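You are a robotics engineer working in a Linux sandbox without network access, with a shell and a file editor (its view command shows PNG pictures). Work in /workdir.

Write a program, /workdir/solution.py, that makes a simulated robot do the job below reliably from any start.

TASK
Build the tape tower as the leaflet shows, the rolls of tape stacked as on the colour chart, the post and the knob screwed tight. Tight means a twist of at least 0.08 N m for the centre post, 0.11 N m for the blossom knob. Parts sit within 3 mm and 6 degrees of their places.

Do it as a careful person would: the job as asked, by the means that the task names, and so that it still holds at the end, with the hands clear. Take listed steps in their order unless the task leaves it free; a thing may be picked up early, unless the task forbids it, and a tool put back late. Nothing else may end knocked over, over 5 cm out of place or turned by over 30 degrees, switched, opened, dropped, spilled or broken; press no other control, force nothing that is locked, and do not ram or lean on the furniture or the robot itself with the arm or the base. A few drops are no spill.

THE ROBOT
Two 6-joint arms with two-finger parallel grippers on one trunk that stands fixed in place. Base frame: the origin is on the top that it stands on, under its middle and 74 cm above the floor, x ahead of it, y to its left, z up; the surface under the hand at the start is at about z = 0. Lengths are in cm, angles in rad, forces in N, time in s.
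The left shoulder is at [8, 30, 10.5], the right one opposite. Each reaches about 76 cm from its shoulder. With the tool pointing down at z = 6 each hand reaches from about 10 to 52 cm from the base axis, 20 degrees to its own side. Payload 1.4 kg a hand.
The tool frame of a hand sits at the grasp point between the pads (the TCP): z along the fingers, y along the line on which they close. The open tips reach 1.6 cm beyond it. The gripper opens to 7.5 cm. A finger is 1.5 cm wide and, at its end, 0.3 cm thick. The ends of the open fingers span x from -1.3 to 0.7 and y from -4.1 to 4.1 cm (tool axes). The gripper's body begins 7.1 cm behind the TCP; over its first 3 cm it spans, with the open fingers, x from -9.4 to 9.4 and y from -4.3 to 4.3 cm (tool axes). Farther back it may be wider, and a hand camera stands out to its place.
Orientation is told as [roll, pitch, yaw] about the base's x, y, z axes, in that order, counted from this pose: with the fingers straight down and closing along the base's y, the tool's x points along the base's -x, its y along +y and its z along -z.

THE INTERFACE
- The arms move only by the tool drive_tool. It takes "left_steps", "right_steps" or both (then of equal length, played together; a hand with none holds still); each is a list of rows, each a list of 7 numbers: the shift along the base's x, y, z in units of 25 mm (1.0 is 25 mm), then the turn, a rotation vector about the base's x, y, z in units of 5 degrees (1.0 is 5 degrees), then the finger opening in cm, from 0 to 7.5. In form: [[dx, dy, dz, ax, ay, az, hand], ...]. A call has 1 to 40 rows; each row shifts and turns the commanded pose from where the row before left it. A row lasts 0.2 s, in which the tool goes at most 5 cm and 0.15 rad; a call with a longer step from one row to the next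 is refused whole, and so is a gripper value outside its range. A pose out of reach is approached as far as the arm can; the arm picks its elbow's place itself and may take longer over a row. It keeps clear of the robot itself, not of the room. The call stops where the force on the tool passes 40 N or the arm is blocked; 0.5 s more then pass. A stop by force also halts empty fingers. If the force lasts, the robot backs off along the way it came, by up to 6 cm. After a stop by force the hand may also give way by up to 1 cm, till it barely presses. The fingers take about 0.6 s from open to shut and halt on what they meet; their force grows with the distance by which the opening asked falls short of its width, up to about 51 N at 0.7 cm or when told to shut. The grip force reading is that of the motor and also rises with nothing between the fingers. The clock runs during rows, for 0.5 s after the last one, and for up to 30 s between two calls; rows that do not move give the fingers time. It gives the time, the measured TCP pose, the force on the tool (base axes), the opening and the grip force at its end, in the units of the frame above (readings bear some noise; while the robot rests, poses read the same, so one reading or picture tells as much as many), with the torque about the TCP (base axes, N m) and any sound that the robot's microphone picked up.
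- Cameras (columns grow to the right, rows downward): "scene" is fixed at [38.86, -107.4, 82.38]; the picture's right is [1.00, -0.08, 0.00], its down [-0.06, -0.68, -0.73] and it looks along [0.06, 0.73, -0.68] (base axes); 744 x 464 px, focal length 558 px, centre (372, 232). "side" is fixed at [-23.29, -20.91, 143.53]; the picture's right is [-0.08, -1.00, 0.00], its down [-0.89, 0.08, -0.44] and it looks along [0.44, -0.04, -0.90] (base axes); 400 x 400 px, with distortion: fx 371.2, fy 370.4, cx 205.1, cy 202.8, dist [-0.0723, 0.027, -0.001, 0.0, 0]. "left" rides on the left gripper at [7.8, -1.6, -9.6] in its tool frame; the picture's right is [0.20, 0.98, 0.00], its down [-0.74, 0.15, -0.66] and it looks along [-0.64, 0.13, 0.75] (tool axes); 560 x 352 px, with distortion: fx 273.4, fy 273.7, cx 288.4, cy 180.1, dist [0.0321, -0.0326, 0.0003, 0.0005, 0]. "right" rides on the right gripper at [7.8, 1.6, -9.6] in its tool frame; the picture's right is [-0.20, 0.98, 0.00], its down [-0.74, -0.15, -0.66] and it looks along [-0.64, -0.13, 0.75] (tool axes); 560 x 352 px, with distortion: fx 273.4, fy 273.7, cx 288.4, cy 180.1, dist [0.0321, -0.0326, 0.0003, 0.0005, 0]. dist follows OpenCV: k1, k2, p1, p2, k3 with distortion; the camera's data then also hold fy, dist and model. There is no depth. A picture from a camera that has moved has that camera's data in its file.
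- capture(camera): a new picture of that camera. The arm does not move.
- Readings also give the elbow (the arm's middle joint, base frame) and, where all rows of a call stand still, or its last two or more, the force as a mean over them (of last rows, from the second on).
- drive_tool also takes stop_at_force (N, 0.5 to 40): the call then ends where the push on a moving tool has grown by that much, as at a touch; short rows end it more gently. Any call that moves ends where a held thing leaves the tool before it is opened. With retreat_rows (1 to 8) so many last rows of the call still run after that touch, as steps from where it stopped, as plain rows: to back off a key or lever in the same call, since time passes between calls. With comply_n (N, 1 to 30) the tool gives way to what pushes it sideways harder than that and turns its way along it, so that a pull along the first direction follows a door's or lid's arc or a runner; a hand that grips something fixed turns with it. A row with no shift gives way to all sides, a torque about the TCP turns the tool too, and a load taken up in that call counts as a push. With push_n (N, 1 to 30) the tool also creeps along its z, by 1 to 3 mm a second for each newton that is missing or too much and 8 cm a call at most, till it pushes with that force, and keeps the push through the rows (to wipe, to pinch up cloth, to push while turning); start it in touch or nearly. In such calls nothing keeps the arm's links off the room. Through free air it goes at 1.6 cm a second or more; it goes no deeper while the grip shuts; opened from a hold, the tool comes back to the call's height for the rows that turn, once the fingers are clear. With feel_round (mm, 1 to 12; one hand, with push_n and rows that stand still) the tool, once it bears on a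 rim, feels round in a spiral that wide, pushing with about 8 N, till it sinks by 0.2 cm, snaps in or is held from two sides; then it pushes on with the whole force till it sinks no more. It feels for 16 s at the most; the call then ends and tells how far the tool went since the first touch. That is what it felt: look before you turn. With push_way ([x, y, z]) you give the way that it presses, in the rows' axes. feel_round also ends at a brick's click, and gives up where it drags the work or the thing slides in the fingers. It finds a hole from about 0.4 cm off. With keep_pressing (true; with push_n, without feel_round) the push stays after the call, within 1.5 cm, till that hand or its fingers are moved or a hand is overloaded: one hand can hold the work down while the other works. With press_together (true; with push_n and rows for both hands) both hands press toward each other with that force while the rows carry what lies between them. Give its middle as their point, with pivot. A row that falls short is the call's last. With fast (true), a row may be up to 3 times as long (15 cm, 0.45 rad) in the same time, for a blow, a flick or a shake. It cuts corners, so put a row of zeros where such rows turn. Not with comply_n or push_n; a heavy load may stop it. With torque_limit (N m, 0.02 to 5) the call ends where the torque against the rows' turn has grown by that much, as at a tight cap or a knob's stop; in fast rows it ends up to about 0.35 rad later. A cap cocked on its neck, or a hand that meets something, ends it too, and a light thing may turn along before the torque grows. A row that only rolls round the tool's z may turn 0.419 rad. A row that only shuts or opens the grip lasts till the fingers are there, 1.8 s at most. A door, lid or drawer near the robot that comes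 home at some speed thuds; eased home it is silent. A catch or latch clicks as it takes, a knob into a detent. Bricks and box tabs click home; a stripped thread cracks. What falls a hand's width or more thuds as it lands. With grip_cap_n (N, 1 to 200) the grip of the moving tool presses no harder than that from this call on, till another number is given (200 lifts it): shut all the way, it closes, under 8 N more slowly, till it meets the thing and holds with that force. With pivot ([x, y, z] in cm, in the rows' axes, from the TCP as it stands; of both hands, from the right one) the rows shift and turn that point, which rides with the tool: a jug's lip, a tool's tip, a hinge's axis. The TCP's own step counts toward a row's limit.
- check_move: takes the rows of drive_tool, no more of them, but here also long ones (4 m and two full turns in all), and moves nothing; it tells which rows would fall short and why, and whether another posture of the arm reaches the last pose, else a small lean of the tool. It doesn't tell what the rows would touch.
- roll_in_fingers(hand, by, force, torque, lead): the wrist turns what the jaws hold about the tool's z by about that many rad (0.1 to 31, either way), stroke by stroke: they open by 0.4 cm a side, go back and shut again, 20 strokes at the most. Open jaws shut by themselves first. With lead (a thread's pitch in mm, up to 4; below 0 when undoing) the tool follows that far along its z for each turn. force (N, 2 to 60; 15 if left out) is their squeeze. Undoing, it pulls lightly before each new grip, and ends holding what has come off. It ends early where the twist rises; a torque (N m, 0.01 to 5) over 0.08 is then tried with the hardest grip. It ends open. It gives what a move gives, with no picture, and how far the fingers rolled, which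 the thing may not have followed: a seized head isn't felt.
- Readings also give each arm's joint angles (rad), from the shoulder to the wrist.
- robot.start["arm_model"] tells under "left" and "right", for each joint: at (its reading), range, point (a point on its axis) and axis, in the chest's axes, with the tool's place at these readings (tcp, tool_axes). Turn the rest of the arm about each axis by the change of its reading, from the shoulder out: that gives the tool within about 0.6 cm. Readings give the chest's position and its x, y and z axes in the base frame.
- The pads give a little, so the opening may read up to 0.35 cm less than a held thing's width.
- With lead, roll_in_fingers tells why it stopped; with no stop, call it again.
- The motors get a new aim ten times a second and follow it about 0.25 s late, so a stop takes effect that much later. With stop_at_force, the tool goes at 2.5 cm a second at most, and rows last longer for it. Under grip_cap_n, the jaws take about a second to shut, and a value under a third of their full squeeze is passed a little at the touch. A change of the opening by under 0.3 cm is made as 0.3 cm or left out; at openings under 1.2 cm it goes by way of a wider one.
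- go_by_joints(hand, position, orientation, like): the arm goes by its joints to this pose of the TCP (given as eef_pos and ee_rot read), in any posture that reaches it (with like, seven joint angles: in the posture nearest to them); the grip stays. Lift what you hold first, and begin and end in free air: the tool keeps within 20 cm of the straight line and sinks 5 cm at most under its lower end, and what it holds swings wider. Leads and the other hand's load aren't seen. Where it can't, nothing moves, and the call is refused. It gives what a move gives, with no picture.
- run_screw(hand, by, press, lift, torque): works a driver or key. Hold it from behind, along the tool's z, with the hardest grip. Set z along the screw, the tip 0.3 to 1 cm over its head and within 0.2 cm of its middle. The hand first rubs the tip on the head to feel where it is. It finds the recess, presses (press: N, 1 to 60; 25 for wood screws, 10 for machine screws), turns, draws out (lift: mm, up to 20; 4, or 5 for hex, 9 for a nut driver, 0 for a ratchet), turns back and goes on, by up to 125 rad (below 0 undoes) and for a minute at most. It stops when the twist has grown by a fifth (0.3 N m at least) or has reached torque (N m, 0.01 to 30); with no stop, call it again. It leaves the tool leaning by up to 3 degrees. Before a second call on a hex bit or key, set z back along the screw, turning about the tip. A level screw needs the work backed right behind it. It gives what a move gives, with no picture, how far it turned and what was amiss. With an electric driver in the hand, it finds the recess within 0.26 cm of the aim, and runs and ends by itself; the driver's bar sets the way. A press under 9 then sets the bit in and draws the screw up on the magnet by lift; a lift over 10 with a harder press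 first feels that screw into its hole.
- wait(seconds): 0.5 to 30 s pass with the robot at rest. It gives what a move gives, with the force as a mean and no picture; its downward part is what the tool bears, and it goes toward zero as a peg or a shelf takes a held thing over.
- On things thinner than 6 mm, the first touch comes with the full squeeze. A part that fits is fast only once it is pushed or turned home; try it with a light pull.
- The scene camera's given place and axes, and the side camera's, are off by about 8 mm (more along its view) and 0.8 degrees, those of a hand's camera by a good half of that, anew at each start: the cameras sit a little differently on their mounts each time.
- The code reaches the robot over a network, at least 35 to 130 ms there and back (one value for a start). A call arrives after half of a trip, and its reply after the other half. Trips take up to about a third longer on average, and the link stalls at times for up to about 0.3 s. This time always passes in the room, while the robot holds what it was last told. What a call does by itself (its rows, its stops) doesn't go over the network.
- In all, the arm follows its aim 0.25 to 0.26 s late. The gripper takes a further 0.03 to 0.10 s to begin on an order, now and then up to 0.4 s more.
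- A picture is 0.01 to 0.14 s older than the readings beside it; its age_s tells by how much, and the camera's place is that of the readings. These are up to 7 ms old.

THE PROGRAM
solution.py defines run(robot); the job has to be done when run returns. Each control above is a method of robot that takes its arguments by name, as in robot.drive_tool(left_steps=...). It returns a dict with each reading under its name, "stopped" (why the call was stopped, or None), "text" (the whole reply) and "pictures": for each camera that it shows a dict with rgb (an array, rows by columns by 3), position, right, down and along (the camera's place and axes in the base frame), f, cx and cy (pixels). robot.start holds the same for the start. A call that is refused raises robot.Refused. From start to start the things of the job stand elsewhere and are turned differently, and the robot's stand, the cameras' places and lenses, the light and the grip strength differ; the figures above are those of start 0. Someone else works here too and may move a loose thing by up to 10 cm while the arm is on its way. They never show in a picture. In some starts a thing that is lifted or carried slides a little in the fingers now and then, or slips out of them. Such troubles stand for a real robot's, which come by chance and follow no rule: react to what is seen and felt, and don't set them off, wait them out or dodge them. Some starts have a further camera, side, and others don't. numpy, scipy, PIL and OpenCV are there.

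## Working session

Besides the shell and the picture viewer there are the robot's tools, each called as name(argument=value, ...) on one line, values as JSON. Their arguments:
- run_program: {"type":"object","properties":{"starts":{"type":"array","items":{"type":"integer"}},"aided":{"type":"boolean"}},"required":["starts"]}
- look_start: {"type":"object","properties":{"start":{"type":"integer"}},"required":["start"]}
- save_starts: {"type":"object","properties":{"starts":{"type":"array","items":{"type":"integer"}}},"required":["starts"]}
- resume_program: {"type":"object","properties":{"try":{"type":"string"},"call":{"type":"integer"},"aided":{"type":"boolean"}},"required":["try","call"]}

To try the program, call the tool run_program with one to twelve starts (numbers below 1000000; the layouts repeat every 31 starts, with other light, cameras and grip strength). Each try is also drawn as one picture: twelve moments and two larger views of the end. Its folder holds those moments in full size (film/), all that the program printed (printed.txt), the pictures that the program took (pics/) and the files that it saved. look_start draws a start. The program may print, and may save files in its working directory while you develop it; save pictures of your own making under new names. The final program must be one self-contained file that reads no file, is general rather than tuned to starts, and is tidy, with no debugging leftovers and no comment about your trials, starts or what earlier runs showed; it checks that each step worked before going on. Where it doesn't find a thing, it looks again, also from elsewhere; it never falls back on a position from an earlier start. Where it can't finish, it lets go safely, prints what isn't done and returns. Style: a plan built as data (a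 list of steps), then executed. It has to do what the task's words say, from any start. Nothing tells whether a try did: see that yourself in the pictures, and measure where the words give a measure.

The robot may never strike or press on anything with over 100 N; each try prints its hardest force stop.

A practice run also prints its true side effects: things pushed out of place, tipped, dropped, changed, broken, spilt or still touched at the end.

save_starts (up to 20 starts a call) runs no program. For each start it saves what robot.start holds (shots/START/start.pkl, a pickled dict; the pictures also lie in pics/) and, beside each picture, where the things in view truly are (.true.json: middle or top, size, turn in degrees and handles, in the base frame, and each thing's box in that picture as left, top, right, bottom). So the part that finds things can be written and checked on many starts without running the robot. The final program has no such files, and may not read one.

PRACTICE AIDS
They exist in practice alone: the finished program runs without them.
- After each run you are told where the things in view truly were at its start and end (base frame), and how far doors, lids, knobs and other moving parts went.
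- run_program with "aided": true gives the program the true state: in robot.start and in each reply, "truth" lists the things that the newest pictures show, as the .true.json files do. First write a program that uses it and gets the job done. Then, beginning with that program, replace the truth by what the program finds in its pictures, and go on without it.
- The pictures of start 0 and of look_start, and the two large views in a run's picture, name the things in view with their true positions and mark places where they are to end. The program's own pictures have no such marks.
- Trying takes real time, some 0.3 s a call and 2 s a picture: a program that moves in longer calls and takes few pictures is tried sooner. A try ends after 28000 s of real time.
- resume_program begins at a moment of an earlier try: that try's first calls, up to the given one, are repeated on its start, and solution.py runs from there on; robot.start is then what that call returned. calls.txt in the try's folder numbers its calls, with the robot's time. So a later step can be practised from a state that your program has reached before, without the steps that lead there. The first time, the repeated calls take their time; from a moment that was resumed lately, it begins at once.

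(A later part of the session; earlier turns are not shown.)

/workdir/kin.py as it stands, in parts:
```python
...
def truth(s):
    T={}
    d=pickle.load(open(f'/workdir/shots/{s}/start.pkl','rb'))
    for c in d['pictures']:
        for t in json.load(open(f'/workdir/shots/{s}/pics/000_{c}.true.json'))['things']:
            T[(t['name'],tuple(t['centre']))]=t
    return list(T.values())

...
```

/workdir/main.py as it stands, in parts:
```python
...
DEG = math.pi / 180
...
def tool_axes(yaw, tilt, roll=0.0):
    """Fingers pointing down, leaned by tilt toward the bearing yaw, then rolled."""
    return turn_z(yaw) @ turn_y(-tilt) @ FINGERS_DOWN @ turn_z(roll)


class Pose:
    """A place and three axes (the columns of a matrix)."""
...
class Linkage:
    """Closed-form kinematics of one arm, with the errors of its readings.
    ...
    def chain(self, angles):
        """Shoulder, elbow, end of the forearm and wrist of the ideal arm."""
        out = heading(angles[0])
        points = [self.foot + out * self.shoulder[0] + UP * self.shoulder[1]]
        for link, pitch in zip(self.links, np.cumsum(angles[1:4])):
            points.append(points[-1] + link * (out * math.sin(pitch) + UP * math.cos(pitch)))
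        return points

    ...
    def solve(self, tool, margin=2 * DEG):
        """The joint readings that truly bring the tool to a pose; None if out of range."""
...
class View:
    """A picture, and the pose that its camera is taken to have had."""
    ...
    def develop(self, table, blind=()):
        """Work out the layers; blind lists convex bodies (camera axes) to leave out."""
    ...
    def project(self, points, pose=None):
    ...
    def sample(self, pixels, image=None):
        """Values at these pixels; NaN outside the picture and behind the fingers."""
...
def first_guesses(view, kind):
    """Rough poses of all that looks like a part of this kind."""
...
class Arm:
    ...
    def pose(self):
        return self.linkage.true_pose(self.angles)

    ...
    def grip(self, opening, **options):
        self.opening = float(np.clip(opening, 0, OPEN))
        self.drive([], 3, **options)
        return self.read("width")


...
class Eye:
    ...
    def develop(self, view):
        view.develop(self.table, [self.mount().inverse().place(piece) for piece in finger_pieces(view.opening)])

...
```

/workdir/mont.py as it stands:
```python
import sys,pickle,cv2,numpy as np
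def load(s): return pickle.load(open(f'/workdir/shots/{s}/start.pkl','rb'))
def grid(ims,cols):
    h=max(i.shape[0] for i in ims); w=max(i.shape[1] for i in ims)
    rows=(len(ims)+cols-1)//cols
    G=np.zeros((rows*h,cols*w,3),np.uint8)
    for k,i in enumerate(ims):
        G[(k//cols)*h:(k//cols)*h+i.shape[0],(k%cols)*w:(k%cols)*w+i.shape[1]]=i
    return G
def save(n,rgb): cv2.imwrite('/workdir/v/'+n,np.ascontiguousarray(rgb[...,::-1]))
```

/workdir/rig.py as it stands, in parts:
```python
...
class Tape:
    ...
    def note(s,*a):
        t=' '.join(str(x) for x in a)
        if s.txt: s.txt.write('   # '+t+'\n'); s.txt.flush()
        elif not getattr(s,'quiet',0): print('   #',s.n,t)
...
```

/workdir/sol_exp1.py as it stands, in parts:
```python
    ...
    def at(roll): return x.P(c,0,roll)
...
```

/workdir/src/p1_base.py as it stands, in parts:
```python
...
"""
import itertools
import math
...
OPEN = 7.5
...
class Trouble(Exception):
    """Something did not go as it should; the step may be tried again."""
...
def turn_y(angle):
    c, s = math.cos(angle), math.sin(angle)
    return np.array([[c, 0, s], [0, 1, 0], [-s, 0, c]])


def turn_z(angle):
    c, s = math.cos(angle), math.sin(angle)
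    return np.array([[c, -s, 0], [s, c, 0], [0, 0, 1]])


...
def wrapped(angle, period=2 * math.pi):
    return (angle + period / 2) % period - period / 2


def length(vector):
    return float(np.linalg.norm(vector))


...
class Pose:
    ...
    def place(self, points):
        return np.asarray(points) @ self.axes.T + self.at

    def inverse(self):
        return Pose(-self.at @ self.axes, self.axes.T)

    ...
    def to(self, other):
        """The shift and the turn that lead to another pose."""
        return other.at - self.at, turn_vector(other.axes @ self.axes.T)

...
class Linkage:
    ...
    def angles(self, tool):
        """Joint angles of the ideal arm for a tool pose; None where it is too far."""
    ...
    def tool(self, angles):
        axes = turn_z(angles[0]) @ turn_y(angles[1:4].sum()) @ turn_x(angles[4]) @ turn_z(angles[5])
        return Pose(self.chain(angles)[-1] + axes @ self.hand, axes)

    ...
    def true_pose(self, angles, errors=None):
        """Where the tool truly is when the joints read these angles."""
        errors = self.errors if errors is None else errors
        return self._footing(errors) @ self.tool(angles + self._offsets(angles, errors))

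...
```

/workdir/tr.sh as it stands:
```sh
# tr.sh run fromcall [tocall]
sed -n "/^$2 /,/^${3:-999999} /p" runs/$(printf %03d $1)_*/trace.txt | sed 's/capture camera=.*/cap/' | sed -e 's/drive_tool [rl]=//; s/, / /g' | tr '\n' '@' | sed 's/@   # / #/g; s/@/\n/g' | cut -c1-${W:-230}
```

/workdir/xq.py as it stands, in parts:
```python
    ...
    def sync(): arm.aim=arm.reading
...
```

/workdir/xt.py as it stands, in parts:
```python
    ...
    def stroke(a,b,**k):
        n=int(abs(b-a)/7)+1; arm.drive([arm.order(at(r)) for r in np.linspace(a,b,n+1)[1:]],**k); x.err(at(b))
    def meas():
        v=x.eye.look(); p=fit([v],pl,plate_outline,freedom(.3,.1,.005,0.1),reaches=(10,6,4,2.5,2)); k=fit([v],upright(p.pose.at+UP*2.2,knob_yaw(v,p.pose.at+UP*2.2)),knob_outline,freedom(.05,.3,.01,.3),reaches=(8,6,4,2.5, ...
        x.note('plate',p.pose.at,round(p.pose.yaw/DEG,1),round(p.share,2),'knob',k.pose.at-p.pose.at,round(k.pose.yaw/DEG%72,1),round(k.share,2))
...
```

resume_program(try="017_start13", call=439)

```text
start 13: the program ran to its end; ended at 770 s after 65 calls; force stops 0; side effects: none; picture: runs/018_start13/film.png
truly, at the start (base frame, cm): wooden spindle middle [54.6, -25.4, 3.8], turned -140.0 degrees; wooden spindle middle [58.5, -13.0, 3.8], turned -71.0 degrees; wooden spindle middle [39.9, -4.8, 3.8], turned 70.0 degrees; red tape roll middle [28.0, -15.5, 0.8], turned -92.0 degrees; orange tape roll middle [52.0, -37.2, 0.8], turned 137.0 degrees; yellow tape roll middle [25.5, -30.1, 0.8], turned -87.0 degrees; white tape roll middle [53.2, -8.3, 0.8], turned 108.0 degrees; blue tape roll middle [33.1, -43.6, 0.8], turned 55.0 degrees; teal tape roll middle [36.6, -9.9, 0.8], turned -119.0 degrees; green tape roll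 middle [73.3, -47.5, 0.8], turned -39.0 degrees; grey tape roll middle [18.5, -11.0, 0.8], turned 84.0 degrees; black tape roll middle [29.6, 8.4, 0.8], turned -7.0 degrees; brown tape roll middle [47.4, -52.5, 0.8], turned 86.0 degrees; purple tape roll middle [17.3, -21.6, 0.8], turned 38.0 degrees; pink tape roll middle [55.9, -47.7, 0.8], turned 153.0 degrees; pink top plate middle [65.9, -30.4, 1.0], turned 133.0 degrees
truly, at the end (base frame, cm): wooden spindle middle [45.5, -24.1, 5.8], turned -150.0 degrees; wooden spindle middle [41.3, -17.0, 5.8], turned -85.0 degrees; wooden spindle middle [37.2, -24.2, 5.8], turned 36.0 degrees; red tape roll middle [41.1, -17.0, 2.8], turned -120.0 degrees; orange tape roll middle [52.0, -37.2, 0.8], turned 137.0 degrees; yellow tape roll middle [25.5, -30.1, 0.8], turned -87.0 degrees; white tape roll middle [53.2, -8.3, 0.8], turned 108.0 degrees; blue tape roll middle [37.2, -24.1, 2.8], turned 76.0 degrees; teal tape roll middle [36.6, -9.9, 0.8], turned -119.0 degrees; green tape roll middle [73.3, -47.5, 0.8], turned -39.0 degrees; grey tape roll middle [18.5, -11.0, 0.8], turned 84.0 degrees; black tape roll middle [29.6, 8.4, 0.8], turned -7.0 degrees; brown tape roll middle [47.4, -52.5, 0.8], turned 86.0 degrees; purple tape roll middle [17.3, -21.6, 0.8], turned 38.0 degrees; pink tape roll middle [55.9, -47.7, 0.8], turned 153.0 degrees; pink top plate middle [41.3, -20.5, 9.7], turned -180.0 degrees
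```

```bash
cd /workdir && sh tr.sh 18 440 | sed 's/d\[[^]]*\] r\[[^ ]* [^ ]* /r[/; s/-> t[0-9.]* //' | cut -c1-170; cat runs/018_start13/printed.txt
```

```text
440 n3 r[0.0] w4.6 [41.27 -21.3 13.71] F[0.3 -0.4 0.8] T[-0.05 -0.04 0.03] w4.57/0.0
441 cap #plate [ 41.39 -21.11   8.67] 106.3 0.43 knob [ 0.01 -0.    2.2 ] 37.7 0.46
442 n28 r[190.2] w4.6 [41.85 -21.58 13.48] F[-5.4 -2.3 -1.5] T[0.06 0.01 0.05] w4.57/0.2 #err [-0.19  0.33 -0.16] [-0.74 -0.08  0.02]
443 cap #plate [ 41.32 -21.26   8.7 ] 106.5 0.4 knob [ 0.   -0.    2.08] 35.4 0.41
444 n3 r[0.0] w0.0 grip_cap_n=12 [41.92 -21.58 13.46] F[0.3 -0.5 -0.6] T[-0.02 0.01 0.03] w3.26/8.9
445 n7 r[-47.1] w0.0 [41.93 -21.87 13.46] F[-2.4 -0.5 -0.8] T[0.04 0.04 0.06] w3.26/9.0 #err [ 0.2   0.25 -0.18] [-0.87 -0.29  0.55]
446 n7 r[-48.1] w0.0 [41.72 -21.97 13.48] F[-0.5 -0.3 -0.1] T[-0.11 -0.03 0.05] w3.26/8.4 #err [ 0.38  0.06 -0.13] [-0.75 -0.16  0.29]
447 n7 r[-47.0] w0.0 [41.49 -21.88 13.4] F[-1.5 -1.6 0.0] T[-0.08 -0.02 0.03] w3.26/9.2 #err [ 0.36 -0.17 -0.16] [-0.92 -0.18  0.54]
448 n7 r[-46.9] w0.0 [41.34 -21.66 13.32] F[2.2 -1.2 0.9] T[-0.02 0.02 0.01] w3.26/8.8 #err [ 0.12 -0.3  -0.2 ] [-0.71 -0.08  0.16]
449 n3 r[0.0] w4.6 [41.15 -21.16 13.42] F[1.6 -0.6 0.0] T[-0.02 -0.01 0.0] w4.55/0.0
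450 cap #plate [ 41.4  -21.17   8.66] 106.4 0.41 knob [-0.01  0.    2.14] 63.6 0.34
451 n28 r[188.8] w4.6 [41.96 -21.85 13.72] F[-2.6 -1.0 -2.2] T[0.0 0.0 -0.06] w4.55/0.1 #err [-0.08  0.07  0.08] [-0.84  0.18 -0.18]
452 cap #plate [ 41.32 -21.26   8.71] 106.5 0.35 knob [-0.01 -0.01  2.02] 63.5 0.4
453 n3 r[0.0] w0.0 grip_cap_n=12 [42.0 -21.82 13.79] F[-1.5 -0.7 -0.9] T[-0.01 -0.01 0.0] w3.2/7.3
454 n7 r[-47.1] w0.0 [41.85 -22.06 13.81] F[-2.0 -0.8 0.2] T[-0.06 -0.12 0.04] w3.17/14.5 #err [0.12 0.07 0.17] [-0.86  0.14  0.41]
455 n7 r[-48.1] w0.0 [41.56 -22.1 13.78] F[4.5 1.0 1.1] T[-0.09 0.08 0.1] w3.17/14.7 #err [ 0.22 -0.06  0.17] [-0.6   0.12  0.38]
456 n7 r[-47.0] w0.0 [41.34 -21.89 13.7] F[-2.4 -1.2 -0.2] T[-0.09 0.1 0.08] w3.17/13.8 #err [ 0.2  -0.18  0.14] [-0.69 -0.37  0.52]
457 n7 r[-46.9] w0.0 [41.29 -21.52 13.69] F[-2.9 -1.9 0.6] T[0.04 0.12 0.08] w3.17/14.0 #err [ 0.06 -0.16  0.17] [-0.18 -0.3   0.11]
458 n3 r[0.0] w4.6 [41.28 -21.35 13.77] F[-0.1 0.3 0.7] T[-0.03 -0.01 -0.02] w4.55/0.1
459 cap #plate [ 41.39 -21.16   8.66] 106.4 0.41 knob [-0.    0.01  2.08] 19.5 0.35
460 n28 r[188.9] w4.6 [42.05 -21.78 13.39] F[1.3 -1.1 -0.1] T[0.03 -0.04 -0.04] w4.55/0.0 #err [ 0.01  0.13 -0.24] [-0.36 -0.23 -0.51]
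461 cap #plate [ 41.33 -21.26   8.7 ] 106.5 0.39 knob [-0.   -0.01  1.98] 18.0 0.51
462 n3 r[0.0] w0.0 grip_cap_n=12 [41.96 -21.76 13.41] F[1.2 -0.5 0.4] T[0.02 0.07 -0.04] w3.11/14.9
463 n7 r[-47.1] w0.0 [41.88 -22.02 13.39] F[-1.1 -1.7 0.8] T[0.07 -0.04 0.04] w3.11/14.9 #err [ 0.15  0.1  -0.25] [-0.66 -0.39  0.43]
464 n7 r[-48.1] w0.0 [41.6 -21.99 13.37] F[7.1 0.9 2.5] T[-0.02 0.08 0.08] w3.11/13.7 #err [ 0.26  0.04 -0.24] [-0.77 -0.47  0.45]
465 n7 r[-47.0] w0.0 [41.38 -21.85 13.29] F[0.2 -1.7 0.0] T[-0.07 0.04 0.07] w3.11/14.4 #err [ 0.25 -0.14 -0.27] [-1.   -0.32  0.13]
466 n7 r[-46.9] w0.0 [41.29 -21.56 13.24] F[-3.6 -1.2 -0.9] T[-0.1 0.18 0.1] w3.11/14.9 #err [ 0.07 -0.2  -0.29] [-1.   -0.08 -0.09]
467 n3 r[0.0] w4.6 [41.23 -21.49 13.24] F[-0.7 0.0 -0.4] T[-0.08 -0.05 0.02] w4.61/0.0
468 cap #plate [ 41.38 -21.19   8.65] 106.2 0.4 knob [0.02 0.01 2.05] 48.3 0.45
469 n28 r[189.0] w4.6 [42.09 -21.66 13.67] F[1.5 0.6 -0.2] T[0.01 -0.01 0.0] w4.61/0.0 #err [0.05 0.26 0.03] [-0.85 -0.24 -0.22]
470 cap #plate [ 41.36 -21.23   8.74] 106.6 0.42 knob [-0.01 -0.01  1.93] 44.5 0.37
471 n3 r[0.0] w0.0 grip_cap_n=12 [41.96 -21.67 13.62] F[1.3 0.0 0.3] T[-0.03 0.12 -0.01] w3.19/13.4
472 n7 r[-47.1] w0.0 [41.84 -21.9 13.62] F[-3.5 -0.6 0.3] T[-0.02 -0.09 0.07] w3.19/13.3 #err [ 0.11  0.23 -0.03] [-1.19  0.12  0.16]
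473 n7 r[-48.1] w0.0 [41.61 -21.93 13.58] F[-4.1 -1.3 -0.4] T[0.03 -0.05 0.06] w3.19/12.7 #err [ 0.27  0.11 -0.03] [-0.98  0.19  0.28]
474 n7 r[-47.0] w0.0 [41.4 -21.8 13.54] F[-2.6 -1.6 -0.5] T[-0.01 -0.04 0.1] w3.17/12.7 #err [ 0.27 -0.09 -0.03] [-0.76  0.46  0.35]
475 n7 r[-46.9] w0.0 [41.3 -21.54 13.46] F[3.1 -0.7 0.4] T[-0.01 -0.04 0.04] w3.17/12.1 #err [ 0.08 -0.18 -0.06] [-0.49 -0.01 -0.07]
476 n3 r[0.0] w4.6 [41.24 -21.15 13.49] F[0.4 -0.4 0.2] T[-0.02 -0.03 -0.05] w4.55/0.1
477 cap #plate [ 41.39 -21.18   8.69] 106.3 0.43 knob [0.   0.   2.01] 41.4 0.26
478 n28 r[189.1] w4.6 [41.99 -21.92 13.77] F[5.1 1.9 1.9] T[0.0 0.01 -0.04] w4.55/0.1 #err [-0.05 -0.    0.14] [-0.49 -0.05 -0.26]
479 cap #plate [ 41.38 -21.27   8.74] 106.6 0.45 knob [-0.   -0.01  1.87] 5.6 0.37
480 n3 r[0.0] w0.0 grip_cap_n=12 [41.99 -21.88 13.8] F[-0.5 -1.1 -0.8] T[-0.02 -0.03 0.05] w3.2/7.7
481 n7 r[-47.1] w0.0 [41.81 -22.08 13.8] F[0.1 -1.2 -0.7] T[0.02 0.03 0.03] w3.2/7.7 #err [0.09 0.05 0.16] [-0.63  0.22  0.38]
482 n7 r[-48.1] w0.0 [41.5 -22.11 13.76] F[1.3 -0.3 0.1] T[-0.08 -0.04 0.05] w3.2/7.9 #err [ 0.16 -0.08  0.15] [-0.29  0.1   0.24]
483 n7 r[-47.0] w0.0 [41.29 -21.78 13.7] F[6.1 0.9 3.6] T[-0.04 0.08 0.01] w3.2/7.4 #err [ 0.16 -0.07  0.14] [-0.33 -0.17  0.33]
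484 n7 r[-46.9] w0.0 [41.3 -21.49 13.64] F[2.2 -0.7 1.7] T[-0.01 0.02 0.05] w3.2/7.7 #err [ 0.07 -0.13  0.12] [-0.14 -0.23  0.21]
485 n3 r[0.0] w4.6 [41.3 -21.45 13.64] F[1.7 -0.2 0.5] T[-0.04 -0.01 0.03] w4.61/0.1
486 cap #plate [ 41.37 -21.17   8.67] 106.2 0.48 knob [0.   0.   1.96] 33.9 0.38
487 n28 r[188.8] w4.6 [42.03 -21.83 13.62] F[-3.4 -0.7 -1.5] T[0.0 0.01 -0.04] w4.61/0.0 #err [-0.01  0.09 -0.01] [-0.3  -0.21 -0.63]
488 cap #plate [ 41.29 -21.39   8.71] 106.6 0.39 knob [ 0.03 -0.01  1.84] 32.2 0.4
489 n3 r[0.0] w0.0 grip_cap_n=18 [41.96 -21.75 13.7] F[1.4 -0.6 -0.3] T[-0.02 0.01 0.01] w3.2/15.5
490 n7 r[-47.1] w0.0 [41.84 -21.94 13.73] F[3.0 1.7 1.5] T[0.09 0.2 0.02] w3.19/15.7 #err [0.11 0.18 0.09] [-0.6  -0.54  0.54]
491 n7 r[-48.1] w0.0 [41.63 -22.03 13.64] F[-2.6 -1.9 0.0] T[0.01 0.01 0.05] w3.19/15.5 #err [0.29 0.   0.03] [-0.82 -0.3   0.05]
492 n7 r[-47.0] w0.0 [41.43 -21.93 13.58] F[-2.1 0.3 0.6] T[-0.08 0.06 0.02] w3.19/15.6 #err [ 0.3  -0.22  0.01] [-1.15 -0.36  0.11]
493 n7 r[-46.9] w0.0 [41.33 -21.66 13.52] F[-3.9 -1.9 0.9] T[-0.06 -0.07 0.12] w3.2/15.9 #err [ 0.11 -0.31 -0.01] [-0.79  0.04 -0.38]
494 n3 r[0.0] w4.6 [41.22 -21.45 13.53] F[1.4 0.1 0.0] T[-0.05 0.01 0.02] w4.61/0.0
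495 cap #plate [ 41.36 -21.12   8.67] 106.5 0.44 knob [0.01 0.01 1.94] 18.3 0.28
496 n28 r[189.4] w4.6 [41.88 -21.58 13.52] F[0.9 0.6 1.7] T[0.06 0.05 -0.01] w4.61/0.1 #err [-0.16  0.33 -0.12] [-0.79 -0.1  -0.09]
497 cap #plate [ 41.37 -21.24   8.71] 106.5 0.4 knob [-0.    0.    2.31] 32.7 0.13
498 n3 r[0.0] w0.0 grip_cap_n=25 [41.92 -21.62 13.67] F[-1.0 -0.2 0.4] T[-0.03 0.03 0.05] w3.1/26.2
499 n7 r[-47.1] w0.0 [41.93 -21.92 13.67] F[3.1 0.9 -0.2] T[-0.04 0.05 0.04] w3.08/25.1 #err [0.2  0.2  0.03] [-0.81 -0.45  0.65]
500 n7 r[-48.1] w0.0 [41.72 -21.95 13.63] F[2.5 0.5 0.1] T[0.04 0.02 0.22] w3.08/24.6 #err [0.37 0.08 0.02] [-0.93 -0.26  1.93]
501 n7 r[-47.0] w0.0 [41.28 -21.85 13.58] F[0.4 -0.6 1.3] T[-0.03 -0.01 0.45] w3.1/26.9 #err [ 0.13 -0.13  0.01] [-0.89  0.09  3.57]
502 n7 r[-46.9] w0.0 [41.03 -21.38 13.55] F[2.7 0.0 1.7] T[0.02 -0.06 0.45] w3.17/26.2 #err [-0.2  -0.01  0.02] [-0.29  0.15  2.56]
503 n3 r[0.0] w4.6 [41.06 -21.21 13.55] F[-0.3 0.4 -0.3] T[-0.03 -0.02 0.07] w4.57/0.1
504 cap #plate [ 41.22 -21.14   8.66] 109.7 0.06 knob [-0.04  0.01  1.85] 67.1 0.29
```

```bash
cd /workdir && cat > xu.py <<'E'
from xp import *
def rest(x):
    arm=x.arm
    for f in (12,12,12,12,12):
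        arm.grip(4.6); x.meas(); x.sync(); x.stroke(95,-95); x.meas(); arm.grip(0,grip_cap_n=f)
        for r in (-95,-47,0,47): x.stroke(r,r+47)
    arm.grip(4.6); x.meas(); x.sync(); x.stroke(95,-95); x.meas()
    for k in range(5):
        arm.grip(0,grip_cap_n=22); y0=arm.pose.yaw
        x.stroke(-95,95,torque_limit=0.15); x.note('turned',wrapped(y0-arm.pose.yaw)/DEG%360); a=wrapped(y0-arm.pose.yaw)/DEG%360-95
        arm.grip(4.6); x.meas(); x.sync(); x.stroke(a,-95); x.meas()
E
echo '[18,488]' > resume.json
```

```text
(no output)
```

resume_program(try="018_start13", call=488)

```text
start 13: the program ran to its end; ended at 787 s after 30 calls; force stops 0; side effects: none; picture: runs/019_start13/film.png
truly, at the start (base frame, cm): wooden spindle middle [54.6, -25.4, 3.8], turned -140.0 degrees; wooden spindle middle [58.5, -13.0, 3.8], turned -71.0 degrees; wooden spindle middle [39.9, -4.8, 3.8], turned 70.0 degrees; red tape roll middle [28.0, -15.5, 0.8], turned -92.0 degrees; orange tape roll middle [52.0, -37.2, 0.8], turned 137.0 degrees; yellow tape roll middle [25.5, -30.1, 0.8], turned -87.0 degrees; white tape roll middle [53.2, -8.3, 0.8], turned 108.0 degrees; blue tape roll middle [33.1, -43.6, 0.8], turned 55.0 degrees; teal tape roll middle [36.6, -9.9, 0.8], turned -119.0 degrees; green tape roll middle [73.3, -47.5, 0.8], turned -39.0 degrees; grey tape roll middle [18.5, -11.0, 0.8], turned 84.0 degrees; black tape roll middle [29.6, 8.4, 0.8], turned -7.0 degrees; brown tape roll middle [47.4, -52.5, 0.8], turned 86.0 degrees; purple tape roll middle [17.3, -21.6, 0.8], turned 38.0 degrees; pink tape roll middle [55.9, -47.7, 0.8], turned 153.0 degrees; pink top plate middle [65.9, -30.4, 1.0], turned 133.0 degrees
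truly, at the end (base frame, cm): wooden spindle middle [46.3, -23.0, 5.8], turned -134.0 degrees; wooden spindle middle [38.4, -25.4, 5.8], turned 51.0 degrees; red tape roll middle [40.3, -17.4, 2.8], turned -105.0 degrees; orange tape roll middle [52.0, -37.2, 0.8], turned 137.0 degrees; yellow tape roll middle [25.5, -30.1, 0.8], turned -87.0 degrees; white tape roll middle [53.2, -8.3, 0.8], turned 108.0 degrees; blue tape roll middle [38.3, -25.2, 2.8], turned 91.0 degrees; teal tape roll middle [36.6, -9.9, 0.8], turned -119.0 degrees; green tape roll middle [73.3, -47.5, 0.8], turned -39.0 degrees; grey tape roll middle [18.5, -11.0, 0.8], turned 84.0 degrees; black tape roll middle [29.6, 8.4, 0.8], turned -7.0 degrees; brown tape roll middle [47.4, -52.5, 0.8], turned 86.0 degrees; purple tape roll middle [17.3, -21.6, 0.8], turned 38.0 degrees; pink tape roll middle [55.9, -47.7, 0.8], turned 153.0 degrees; pink top plate middle [41.2, -20.8, 9.7], turned -161.0 degrees; centre post middle [41.6, -21.9, 6.9], turned -27.0 degrees
```

```bash
cd /workdir && W=400 sh tr.sh 19 489 | sed 's/d\[[^]]*\] r\[[^ ]* [^ ]* /r[/' | cut -c1-290; cat runs/019_start13/printed.txt
```

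```text
489 n3 r[0.0] w0.0 grip_cap_n=22 -> t745.4 [41.97 -21.76 13.74] F[-1.1 -0.6 0.4] T[0.0 0.0 -0.03] w3.2/21.6
490 n28 r[-190.0] w0.0 torque_limit=0.15 -> t752.0 [41.31 -21.56 13.55] F[4.3 0.1 3.0] T[-0.14 0.45 0.08] w3.2/20.0 #err [ 0.08 -0.21  0.03] [-0.93 -0.3  -0.31] #turned 190.11228834410372
491 n3 r[0.0] w4.6 -> t753.3 [41.19 -21.44 13.55] F[0.0 1.1 -0.7] T[-0.08 0.02 0.02] w4.61/0.1
492 cap #plate [ 41.35 -21.11   8.65] 106.0 0.46 knob [0.01 0.01 1.95] 21.6 0.23
493 n28 r[190.2] w4.6 -> t759.7 [41.91 -21.75 13.7] F[-3.9 -1.4 -2.6] T[0.0 -0.04 -0.05] w4.61/0.0 #err [-0.13  0.17  0.06] [-0.83  0.01 -0.19]
494 cap #plate [ 41.33 -21.26   8.7 ] 106.6 0.43 knob [0.02 0.   2.2 ] 38.6 0.08
495 n3 r[0.0] w0.0 grip_cap_n=22 -> t761.7 [41.95 -21.71 13.66] F[1.9 -0.5 2.2] T[-0.03 0.01 -0.02] w3.1/19.8
496 n28 r[-190.0] w0.0 torque_limit=0.15 -> t766.7 [41.69 -22.07 13.59] F[0.2 0.5 1.1] T[-0.05 -0.04 -0.09] w3.1/18.6 STOP stopped in row 15 (right hand): the torque grew by the amount asked; the commanded pose is now the measured one #err [ 0.08 -0.53 -0.03] [-0.6   0.86 98.67] #turned 91
497 n3 r[0.0] w4.6 -> t768.1 [41.68 -22.04 13.6] F[0.9 -0.2 -0.1] T[0.03 0.01 -0.03] w4.59/0.1
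498 cap #plate [ 41.37 -21.24   8.69] 107.2 0.38 knob [-0.   -0.04  1.79] 36.6 0.49
499 n14 r[91.3] w4.6 -> t771.5 [42.12 -22.02 13.53] F[0.8 1.0 0.9] T[0.02 0.01 -0.03] w4.59/0.1 #err [ 0.09 -0.11 -0.1 ] [ 0.03  0.03 -0.1 ]
500 cap #plate [ 41.35 -21.24   8.71] 107.4 0.34 knob [ 0.   -0.    2.13] 15.8 0.08
501 n3 r[0.0] w0.0 grip_cap_n=22 -> t773.5 [42.03 -22.0 13.54] F[-0.4 -0.2 -0.5] T[0.07 -0.2 0.01] w3.2/19.7
502 n28 r[-190.0] w0.0 torque_limit=0.15 -> t774.5 [42.07 -22.15 13.55] F[1.5 0.8 0.7] T[-0.04 -0.11 -0.13] w3.19/19.2 STOP stopped in row 3 (right hand): the torque grew by the amount asked; the commanded pose is now the measured one #err [ 0.29 -0.92 -0.08] [  -0.12   -0.04 -174.1 ] #tur
503 n3 r[0.0] w4.6 -> t775.7 [42.07 -22.14 13.55] F[0.0 0.1 0.8] T[-0.02 -0.01 -0.03] w4.59/0.0
504 cap #plate [ 41.37 -21.27   8.69] 109.7 0.38 knob [-0.01  0.    2.24] 50.0 0.06
505 n1 r[4.1] w4.6 -> t776.6 [42.12 -21.87 13.54] F[-0.9 0.0 0.3] T[0.04 -0.02 -0.03] w4.59/0.1 #err [ 0.09  0.04 -0.09] [-0.03  0.01  0.07]
506 cap #plate [ 41.34 -21.24   8.7 ] 109.8 0.38 knob [-0.01 -0.01  1.76] 36.7 0.49
507 n3 r[0.0] w0.0 grip_cap_n=22 -> t778.8 [42.02 -21.9 13.54] F[1.5 -0.3 0.5] T[0.04 0.11 0.02] w3.2/20.6
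508 n28 r[-190.0] w0.0 torque_limit=0.15 -> t779.8 [42.03 -22.05 13.55] F[0.8 0.4 0.9] T[0.0 -0.13 -0.16] w3.2/20.6 STOP stopped in row 3 (right hand): the torque grew by the amount asked; the commanded pose is now the measured one #err [ 0.24 -0.81 -0.08] [   0.4    -0.22 -175.73] #turned
509 n3 r[0.0] w4.6 -> t781.2 [42.04 -22.05 13.55] F[0.7 0.4 0.4] T[0.01 0.0 -0.01] w4.61/0.0
510 cap #plate [ 41.38 -21.33   8.7 ] 109.9 0.41 knob [-0.   -0.01  1.73] 31.6 0.51
511 n1 r[5.6] w4.6 -> t782.0 [42.09 -21.9 13.56] F[0.3 -0.6 0.3] T[-0.02 0.0 -0.02] w4.61/0.1 #err [ 0.06  0.01 -0.07] [0.18 0.09 0.19]
512 cap #plate [ 41.37 -21.29   8.68] 110.1 0.4 knob [ 0.01 -0.01  1.76] 30.8 0.4
513 n3 r[0.0] w0.0 grip_cap_n=22 -> t784.1 [41.99 -21.9 13.47] F[-1.0 -0.3 -0.4] T[0.02 -0.06 -0.01] w3.19/19.6
514 n28 r[-190.0] w0.0 torque_limit=0.15 -> t785.1 [42.02 -22.03 13.52] F[2.2 2.1 0.7] T[0.01 -0.19 -0.17] w3.2/20.3 STOP stopped in row 3 (right hand): the torque grew by the amount asked; the commanded pose is now the measured one #err [ 0.23 -0.79 -0.11] [   0.07    0.05 -175.49] #turne
515 n3 r[0.0] w4.6 -> t786.5 [41.97 -22.03 13.53] F[0.3 0.1 0.7] T[0.0 -0.03 -0.07] w4.61/0.1
516 cap #plate [ 41.39 -21.35   8.72] 110.0 0.4 knob [ 0.   -0.01  1.75] 32.1 0.52
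517 n1 r[5.5] w4.6 -> t787.3 [42.15 -21.83 13.53] F[-0.9 -0.5 0.4] T[0.03 0.02 -0.02] w4.61/0.1 #err [ 0.12  0.08 -0.1 ] [ 0.27 -0.13  0.68]
518 cap #plate [ 41.36 -21.27   8.69] 110.2 0.47 knob [-0.01 -0.01  1.76] 29.2 0.42
```

```bash
cd /workdir
python3 -c "
from mont import *
ims=[]
for s in (0,3,5,9,18,21,24,26,30):
    im=load(s)['pictures']['scene']['rgb'].copy(); im=cv2.resize(im,(620,387),interpolation=cv2.INTER_AREA); cv2.putText(im,str(s),(4,20),0,.7,(255,0,0),2); ims.append(im)
save('a.png',grid(ims,3))"
```

```text
(no output)
```

View /workdir/v/a.png

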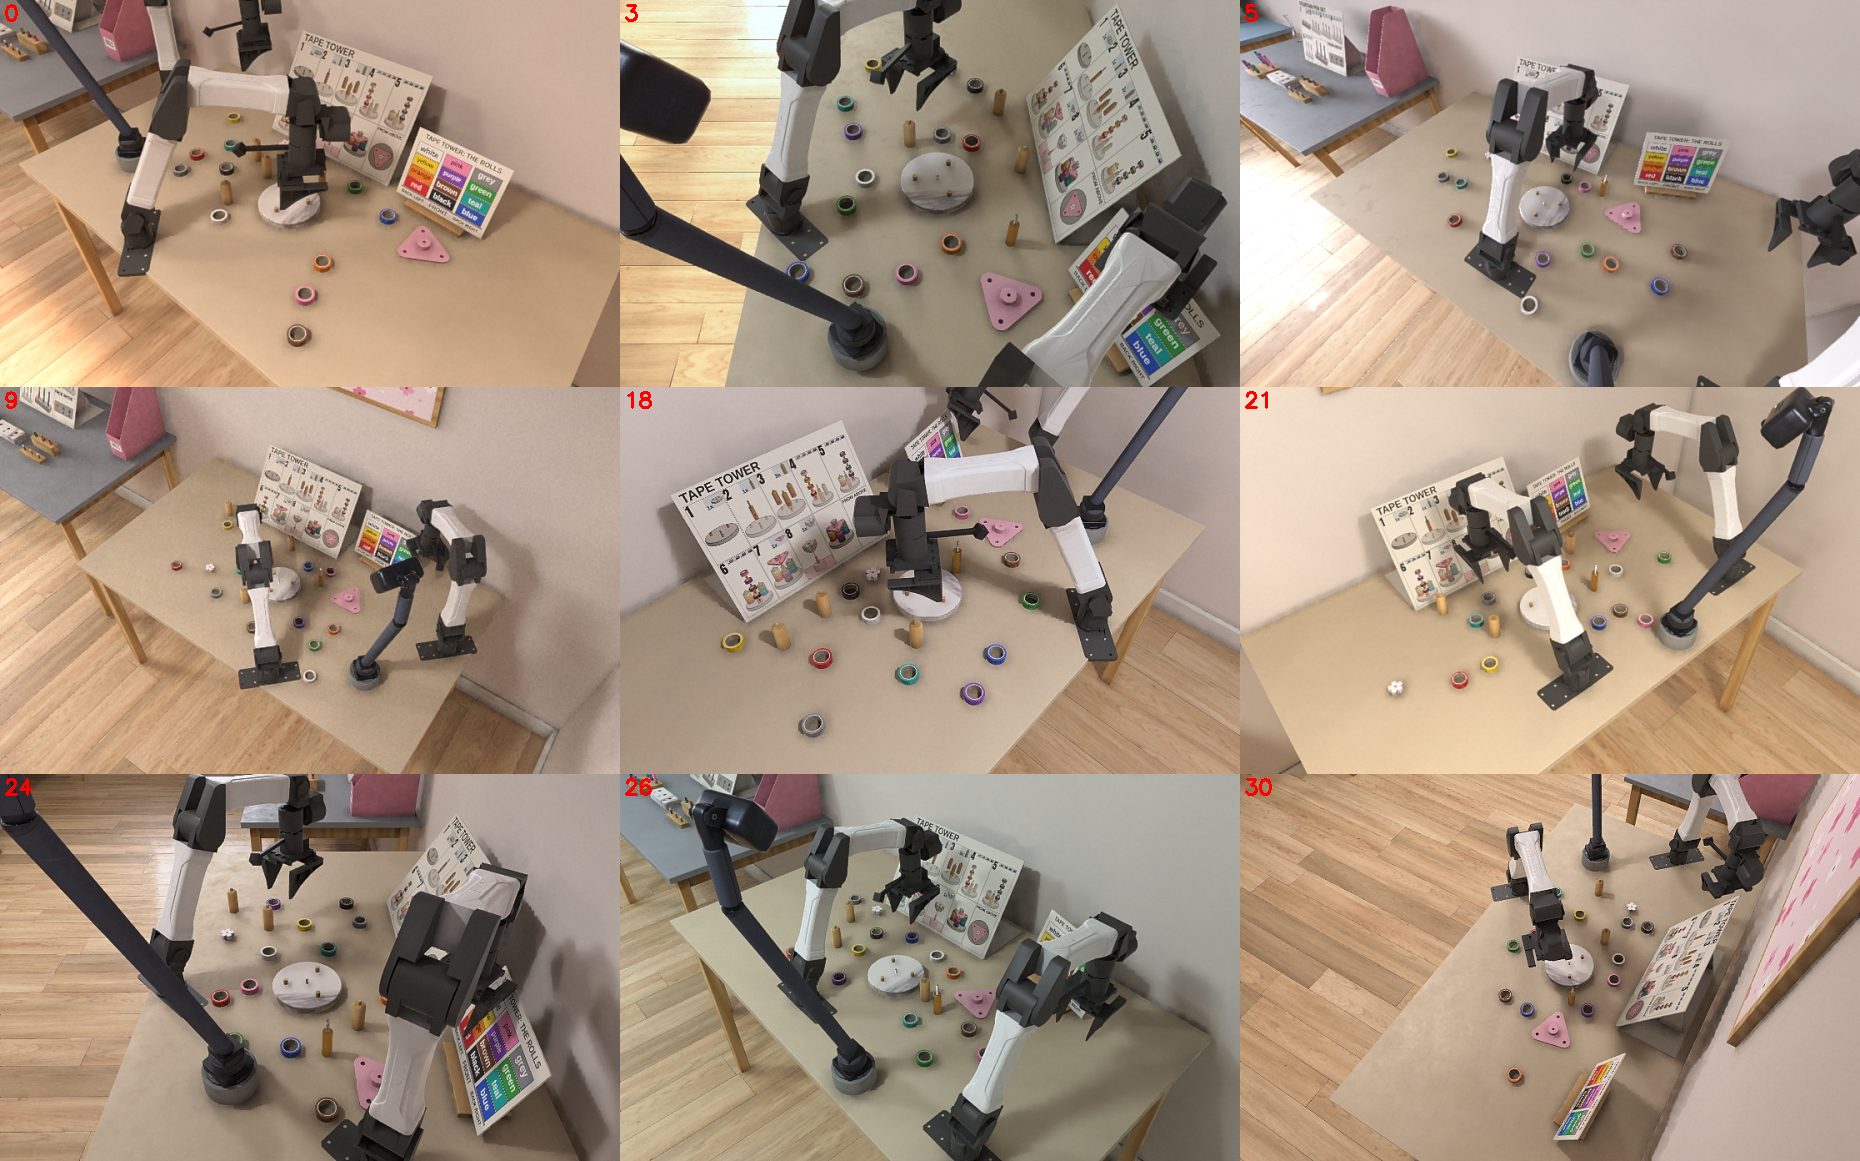

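```bash
cd /workdir && cat build.sh && python3 -c "
from main import *
from mont import load
import time
np.set_printoptions(precision=1,suppress=True,linewidth=200)
d=load(0); K=Linkage(d['arm_model']['right'],np.array(d['chest position']))
print(K.limits.T/DEG,K.links,K.hand,K.shoulder,K.foot)
for r,z,t in ((15,18,0),(18,20,5),(20,22,15),(18,25,15),(22,17,5),(22,20,10),(25,20,15),(10,2,0),(10,2,-20),(12,2,-30)):
    q=K.solve(Pose(K.foot+[r,0,z],tool_axes(0,t*DEG))); print(r,z,t,None if q is None else (q/DEG,np.array(K.chain(q))[:,[0,2]].ravel()))
for s in range(31):
    d=load(s); print(s,d['left_eef_pos'],d['right_eef_pos'],end=' | ' if s%2==0 else '\n')
t=time.time(); p=Pose(K.foot+[30,0,5],tool_axes(0,.2))
for k in range(1000): K.solve(p)
print(time.time()-t)
"; grep -h -A3 check_move runs/*/trace.txt | head -5 | cut -c1-400; grep -l check_move exp*.py
```

```text
cd /workdir; cat src/p*.py > main.py
[[-148.   -88.   -11.8  -74.2  -88.  -118. ]
 [ 173.   118.   161.2  101.8   88.   118. ]] [26.399185593498903, 25.223332452314853, 7.401463560012997] [ 4.4  0.  16.6] (2.000024999843752, np.float64(10.51)) [  6. -30.   0.]
15 18 0 None
18 20 5 None
20 22 15 (array([ -0. , -15.3,  81. ,  99.3,  -0. ,  -0. ]), array([ 8. , 10.5,  1.1, 36. , 24. , 46.3, 26. , 39.2]))
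18 25 15 None
22 17 5 (array([-0. , -5.5, 85.1, 95.3, -0. , -0. ]), array([ 8. , 10.5,  5.5, 36.8, 30.3, 41.3, 31. , 33.9]))
22 20 10 (array([-0. , -8.3, 80.3, 98. , -0. , -0. ]), array([ 8. , 10.5,  4.2, 36.6, 28.2, 44.4, 29.5, 37.1]))
25 20 15 (array([-0. , -6.5, 79. , 92.6, -0. , -0. ]), array([ 8. , 10.5,  5. , 36.7, 29. , 44.3, 31. , 37.2]))
10 2 0 (array([ -0. , -25.6, 134.8,  70.8,  -0. ,  -0. ]), array([ 8. , 10.5, -3.4, 34.3, 20.4, 26. , 20.4, 18.6]))
10 2 -20 (array([ -0. ,  -1.6, 124.8,  76.8,   0. ,  -0. ]), array([ 8. , 10.5,  7.3, 36.9, 28.4, 23.1, 25.8, 16.1]))
12 2 -30 (array([ -0. ,  13.2, 115.1,  81.8,   0. ,  -0. ]), array([ 8. , 10.5, 14. , 36.2, 33.8, 20.6, 30.1, 14.2]))
0 [30.41, 29.74, 14.73] [39.77, -29.7, 12.05] | 1 [30.51, 29.72, 13.17] [39.76, -29.71, 12.11]
2 [30.71, 29.67, 11.45] [18.71, -62.84, 11.93] | 3 [39.7, 29.7, 12.85] [30.88, -29.77, 18.15]
4 [16.09, 54.07, 12.59] [30.52, -29.72, 12.58] | 5 [39.67, 29.67, 11.28] [39.79, -29.67, 11.98]
6 [18.25, 53.13, 11.92] [39.81, -29.68, 12.12] | 7 [39.79, 29.69, 12.36] [30.51, -29.67, 17.96]
8 [39.72, 29.69, 12.96] [40.02, -29.95, 17.38] | 9 [39.8, 29.67, 10.42] [30.56, -29.66, 12.54]
10 [30.38, 29.71, 14.73] [39.87, -29.72, 12.06] | 11 [30.38, 29.71, 14.19] [39.9, -29.72, 11.9]
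12 [30.51, 29.79, 17.92] [39.96, -29.71, 12.72] | 13 [30.78, 29.72, 11.62] [18.66, -62.83, 12.0]
14 [30.38, 29.73, 14.38] [39.68, -29.67, 12.36] | 15 [29.73, 24.38, 14.48] [18.77, -62.78, 12.05]
16 [39.73, 29.67, 12.39] [39.76, -29.72, 12.08] | 17 [39.87, 29.7, 11.15] [39.77, -29.69, 12.02]
18 [39.85, 29.69, 12.58] [30.62, -29.78, 12.83] | 19 [29.69, 24.3, 13.95] [18.74, -62.79, 11.95]
20 [30.61, 29.74, 12.07] [39.81, -29.76, 12.06] | 21 [39.88, 29.68, 11.6] [39.93, -29.72, 12.66]
22 [29.85, 24.29, 12.73] [39.74, -29.71, 12.12] | 23 [39.53, 29.75, 11.99] [29.9, -24.29, 12.65]
24 [39.79, 29.68, 12.4] [30.07, -24.49, 13.08] | 25 [30.63, 29.73, 12.16] [39.78, -29.69, 12.12]
26 [39.92, 29.71, 11.83] [39.73, -29.69, 12.14] | 27 [19.37, 62.53, 11.84] [30.53, -29.73, 12.61]
28 [30.59, 29.71, 12.58] [39.81, -29.75, 12.02] | 29 [30.59, 29.71, 12.76] [15.77, -54.06, 13.21]
30 [30.53, 29.72, 13.03] [39.77, -29.7, 12.14] | 0.0397791862487793
```

```bash
cd /workdir && cat > src/p4_room.py <<'E'


# ------------------------------------------------------- keeping clear of things

# The hand and the arm are balls (x, y, z, radius). All that stands in the room,
# but for the boards, is made of upright columns (x, y, radius, foot, top).
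Board = namedtuple("Board", "pose width height lean")


@functools.lru_cache(maxsize=None)
def hand_balls(opening, camera):
    """The fingers, the gripper's body and its camera, in tool axes."""
    balls = []
    for z in (1.55, 0.8, 0.0, -0.7, -1.5, -2.4, -3.3, -4.2, -5.2, -6.2):
        back = np.interp(-z, [-1.55, 0.7, 4.0, 6.2], [0.65, 2.3, 4.5, 6.5])
        thick = np.interp(-z, [-1.55, 1.4, 5.0], [0.3, 0.7, 2.5])
        balls += [(x, side * (opening / 2 + y), z, 0.0) for x in np.linspace(-back, 0.55, math.ceil(back / 1.1) + 1)
                  for y in (0, thick) for side in (-1, 1)]
    balls += [(x, y, -7.3, 1.1) for x in np.linspace(-8.4, -0.4, 7) for y in np.linspace(-3.3, 3.3, 6)]
    balls += [(x, y, -9.3, 1.6) for x in (-7.9, -4.4, -0.9) for y in (-2.8, 0, 2.8)]
    balls += [(-4.4, 0, z, 4.0) for z in (-11.5, -15.0)]
    balls += [(x, camera[1] * x / camera[0], -10.8, 1.0) for x in (1.0, 2.5, 4.0, 5.5)]
    return np.array(balls + [(camera[0] + 0.2, camera[1], camera[2] - 0.5, 2.2)])


def arm_balls(linkage, angles):
    """Upper arm, forearm and wrist."""
    shoulder, elbow, knuckle, wrist = linkage.chain(angles)
    outward = turn_z(angles[0]) @ turn_y(angles[1:4].sum()) @ [-1, 0, 0]
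    middles = np.r_[np.linspace(shoulder, elbow, 5)[2:], np.linspace(elbow, knuckle, 6)[1:], [wrist, wrist + 6 * outward]]
    return np.c_[middles, [3.8, 3.8, 5.2, 3.8, 3.8, 3.8, 3.8, 4.2, 4.0, 3.8]]


def carried(pose, balls):
    return np.c_[pose.place(balls[:, :3]), balls[:, 3]]


def ball_columns(balls):
    return [(x, y, radius, z - radius, z + radius) for x, y, z, radius in balls]


def pedestal_columns(foot):
    """An arm's pedestal and the plate that it is bolted to."""
    return [(foot[0], foot[1], 4.8, 0, 14.0)] + [(foot[0] + x, foot[1] + y, 2.2, 0, 0.9)
                                                for x in (-1.8, 1.8) for y in (-8.2, -5, 5, 8.2)]


def mast_columns():
    return [(0, 0, 5.8, 0, 10.5)] + [(-0.45 * (z - 10), 0, 3.6, z - 2, z + 2) for z in range(12, 60, 4)]


def column_gaps(balls, columns):
    """For each set of balls, how far it stays from the nearest column."""
    columns = np.reshape(columns, (-1, 5))
    low, high = (limit(balls[..., :3].reshape(-1, 3), 0) for limit in (np.min, np.max))
    reach = columns[:, 2:3] + 7
    columns = columns[((columns[:, :2] > low[:2] - reach) & (columns[:, :2] < high[:2] + reach)).all(1)
                      & (columns[:, 4] > low[2] - 7)]
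    x, y, z, radius = (balls[..., k, None] for k in range(4))
    level = np.hypot(x - columns[:, 0], y - columns[:, 1]) - columns[:, 2]
    height = np.maximum(columns[:, 3] - z, z - columns[:, 4])
    gaps = np.hypot(np.maximum(level, 0), np.maximum(height, 0)) + np.minimum(np.maximum(level, height), 0)
    return (gaps - radius).min((1, 2), initial=9.0)


def board_gaps(balls, board):
    """The same for a board, taken with its prop and all the room behind it."""
    back, side, up = np.moveaxis(board.pose.inverse().place(balls[..., :3]), -1, 0)
    face = up * math.sin(board.lean) - back * math.cos(board.lean)
    gaps = np.maximum.reduce([face, np.abs(side) - board.width / 2, up - board.height * math.cos(board.lean)])
    return (gaps - balls[..., 3]).min(1) - 0.7


class Space:
    """What one arm has to keep clear of, given its fingers' opening and its load."""

    LIFTS = np.array([(0, 0), (7, 0), (0, 8), (8, 8), (16, 0), (18, -12), (14, 14), (28, -18), (28, 0), (40, -20)]) * DEG

    def __init__(self, eye, columns, boards, opening=OPEN, load=(), floor=0.0):
        self.linkage, self.columns, self.boards, self.floor = eye.arm.linkage, columns, boards, floor
        self.hand = np.r_[hand_balls(round(opening, 1), tuple(eye.given.at)), np.reshape(load, (-1, 4))]

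    def gaps(self, postures):
        """How far the hand, its load and the arm stay from everything, in each posture."""
        hand = np.array([carried(self.linkage.true_pose(angles), self.hand) for angles in postures])
        arm = np.array([arm_balls(self.linkage, angles) for angles in postures])
        whole = np.concatenate([hand, arm], 1)
        gaps = [column_gaps(hand, self.columns + pedestal_columns(self.linkage.foot)), column_gaps(arm, self.columns),
                (whole[..., 2] - whole[..., 3]).min(1) - self.floor]
        return np.min(gaps + [board_gaps(whole, board) for board in self.boards], 0)

    def gap(self, poses):
        """The least gap over some poses of the tool; minus infinity if one is out of reach."""
        postures = [self.linkage.solve(pose) for pose in poses]
        return -np.inf if any(angles is None for angles in postures) else self.gaps(postures).min()

    def between(self, start, end, step=1.0):
        """Postures from one to another, each a row's length apart, without the first."""
        ends = [self.linkage.tool(angles) for angles in (start, (start + end) / 2, end)]
        moves = [a.to(b) for a, b in zip(ends, ends[1:])]
        rows = 2 * max(max(length(shift) / 3.0, length(spin) / 0.11) for shift, spin in moves)
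        return list(np.linspace(start, end, math.ceil(rows / step) + 2)[1:])

    def lifted(self, angles):
        """The posture itself, and some in which the hand is higher or nearer."""
        low, high = self.linkage.limits.T
        changes = [[0, -back, -stretch, back + stretch, 0, 0] for back, stretch in self.LIFTS[1:]]
        return [angles] + [np.clip(angles + change, np.maximum(low + 2 * DEG, [-4, -4, 12 * DEG, -4, -4, -4]), high - 2 * DEG)
                           for change in changes]

    def route(self, start, goal, margin=1.3):
        """Postures that lead clear of everything to a goal."""
        leave, arrive = np.minimum(self.gaps([start, goal]) - 0.15, margin)
        exits = [(a, way) for a in self.lifted(start) for way in [self.between(start, a, 0.6)] if self.gaps(way).min() > leave]
        entries = [(b, way) for b in self.lifted(goal) for way in [self.between(b, goal, 0.6)] if self.gaps(way).min() > arrive]
        pairs = sorted(itertools.product(exits, entries), key=lambda pair: len(pair[0][1]) + len(pair[1][1]))
        for (a, _), (b, _) in pairs:
            gaps = self.gaps(self.between(a, b, 0.6))
            steps = np.arange(len(gaps)) * 0.25
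            if (gaps > np.minimum.reduce([leave + steps, arrive + steps[::-1], np.full(len(gaps), margin)])).all():
                corners = [start] + [via for via in (a, b) if via is not start and via is not goal] + [goal]
                return [angles for ends in zip(corners, corners[1:]) for angles in self.between(*ends)]
        raise Trouble("no clear way")
E
sed -i 's/^import itertools/import functools\nimport itertools/' src/p1_base.py; sh build.sh
cat > t5.py <<'E'
from main import *
from mont import load
from kin import truth
import time
np.set_printoptions(precision=2,suppress=True,linewidth=200)
for s in range(40):
    d=load(s); v=View(d['pictures']['scene']); t=time.time()
    x,y=np.meshgrid(np.arange(10,50,1.),np.arange(-45,45,1.)); P=np.stack([x,y,0*x],-1).reshape(-1,3)
    c=v.sample(v.project(P),v.rgb); c=c[np.isfinite(c[:,0])]; tab=np.median(c,0); v.develop(tab)
    G=first_guesses(v,'roll'); T=np.array([t['centre'] for t in truth(s) if 'roll' in t['name']])
    ys=np.array([g.at[1] for g in G]); 
    print(s,tab.round(),len(G),'med %.0f mean %.0f true %.0f'%(np.median(ys),ys.mean(),T[:,1].mean()),round(time.time()-t,1))
E
python3 t5.py
```

```text
0 [175. 146. 119.] 24 med -6 mean -12 true -18 0.3
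1 [213. 187. 153.] 24 med -18 mean -16 true -25 0.3
2 [153. 139. 112.] 24 med -24 mean -17 true -28 0.2
3 [139. 127. 111.] 24 med 26 mean 22 true 25 0.3
4 [160. 143. 121.] 24 med 16 mean 14 true 24 0.3
5 [155. 136. 118.] 24 med 21 mean 23 true 28 0.2
6 [163. 138. 109.] 24 med 22 mean 20 true 17 0.2
7 [175. 155. 129.] 24 med 19 mean 12 true 17 0.3
8 [163. 138. 117.] 24 med 22 mean 19 true 17 0.3
9 [156. 133. 110.] 24 med 5 mean 4 true 25 0.4
10 [203. 162. 126.] 24 med -3 mean 0 true -23 0.2
11 [165. 142. 116.] 24 med -18 mean -18 true -24 0.2
12 [162. 138. 108.] 24 med -1 mean -6 true -24 0.2
13 [184. 171. 151.] 24 med -24 mean -28 true -26 0.2
14 [203. 170. 135.] 24 med -19 mean -17 true -21 0.3
15 [152. 138. 120.] 24 med -28 mean -22 true -34 0.2
16 [193. 162. 123.] 24 med -27 mean -27 true -20 0.2
17 [165. 150. 126.] 24 med 28 mean 31 true 33 0.3
18 [170. 149. 134.] 24 med 7 mean 11 true 29 0.2
19 [177. 156. 129.] 24 med -39 mean -36 true -34 0.2
20 [186. 157. 124.] 24 med -22 mean -21 true -25 0.3
21 [180. 155. 124.] 24 med 11 mean 12 true 17 0.3
22 [163. 137. 110.] 24 med -14 mean -12 true -19 0.2
23 [153. 141. 127.] 24 med 7 mean 6 true 16 0.3
24 [144. 128. 113.] 24 med 18 mean 11 true 13 0.3
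25 [193. 177. 150.] 24 med -16 mean -19 true -20 0.4
26 [140. 133. 113.] 24 med 23 mean 19 true 20 0.3
27 [175. 153. 133.] 24 med 32 mean 25 true 26 0.2
28 [181. 158. 134.] 24 med -4 mean -8 true -26 0.3
29 [193. 172. 150.] 24 med -28 mean -24 true -22 0.3
30 [168. 147. 126.] 24 med -11 mean -7 true -20 0.4
31 [157. 135. 107.] 24 med -7 mean -10 true -18 0.2
32 [186. 177. 148.] 24 med -14 mean -16 true -25 0.2
33 [153. 133. 114.] 24 med -31 mean -30 true -28 0.3
34 [166. 149. 130.] 24 med 25 mean 24 true 25 0.3
35 [166. 144. 123.] 24 med 12 mean 13 true 24 0.3
36 [155. 139. 118.] 24 med 16 mean 26 true 28 0.3
37 [179. 157. 133.] 24 med 15 mean 19 true 17 0.3
38 [165. 130. 101.] 24 med 4 mean 4 true 17 0.4
39 [193. 168. 145.] 24 med 3 mean 3 true 17 0.4
```

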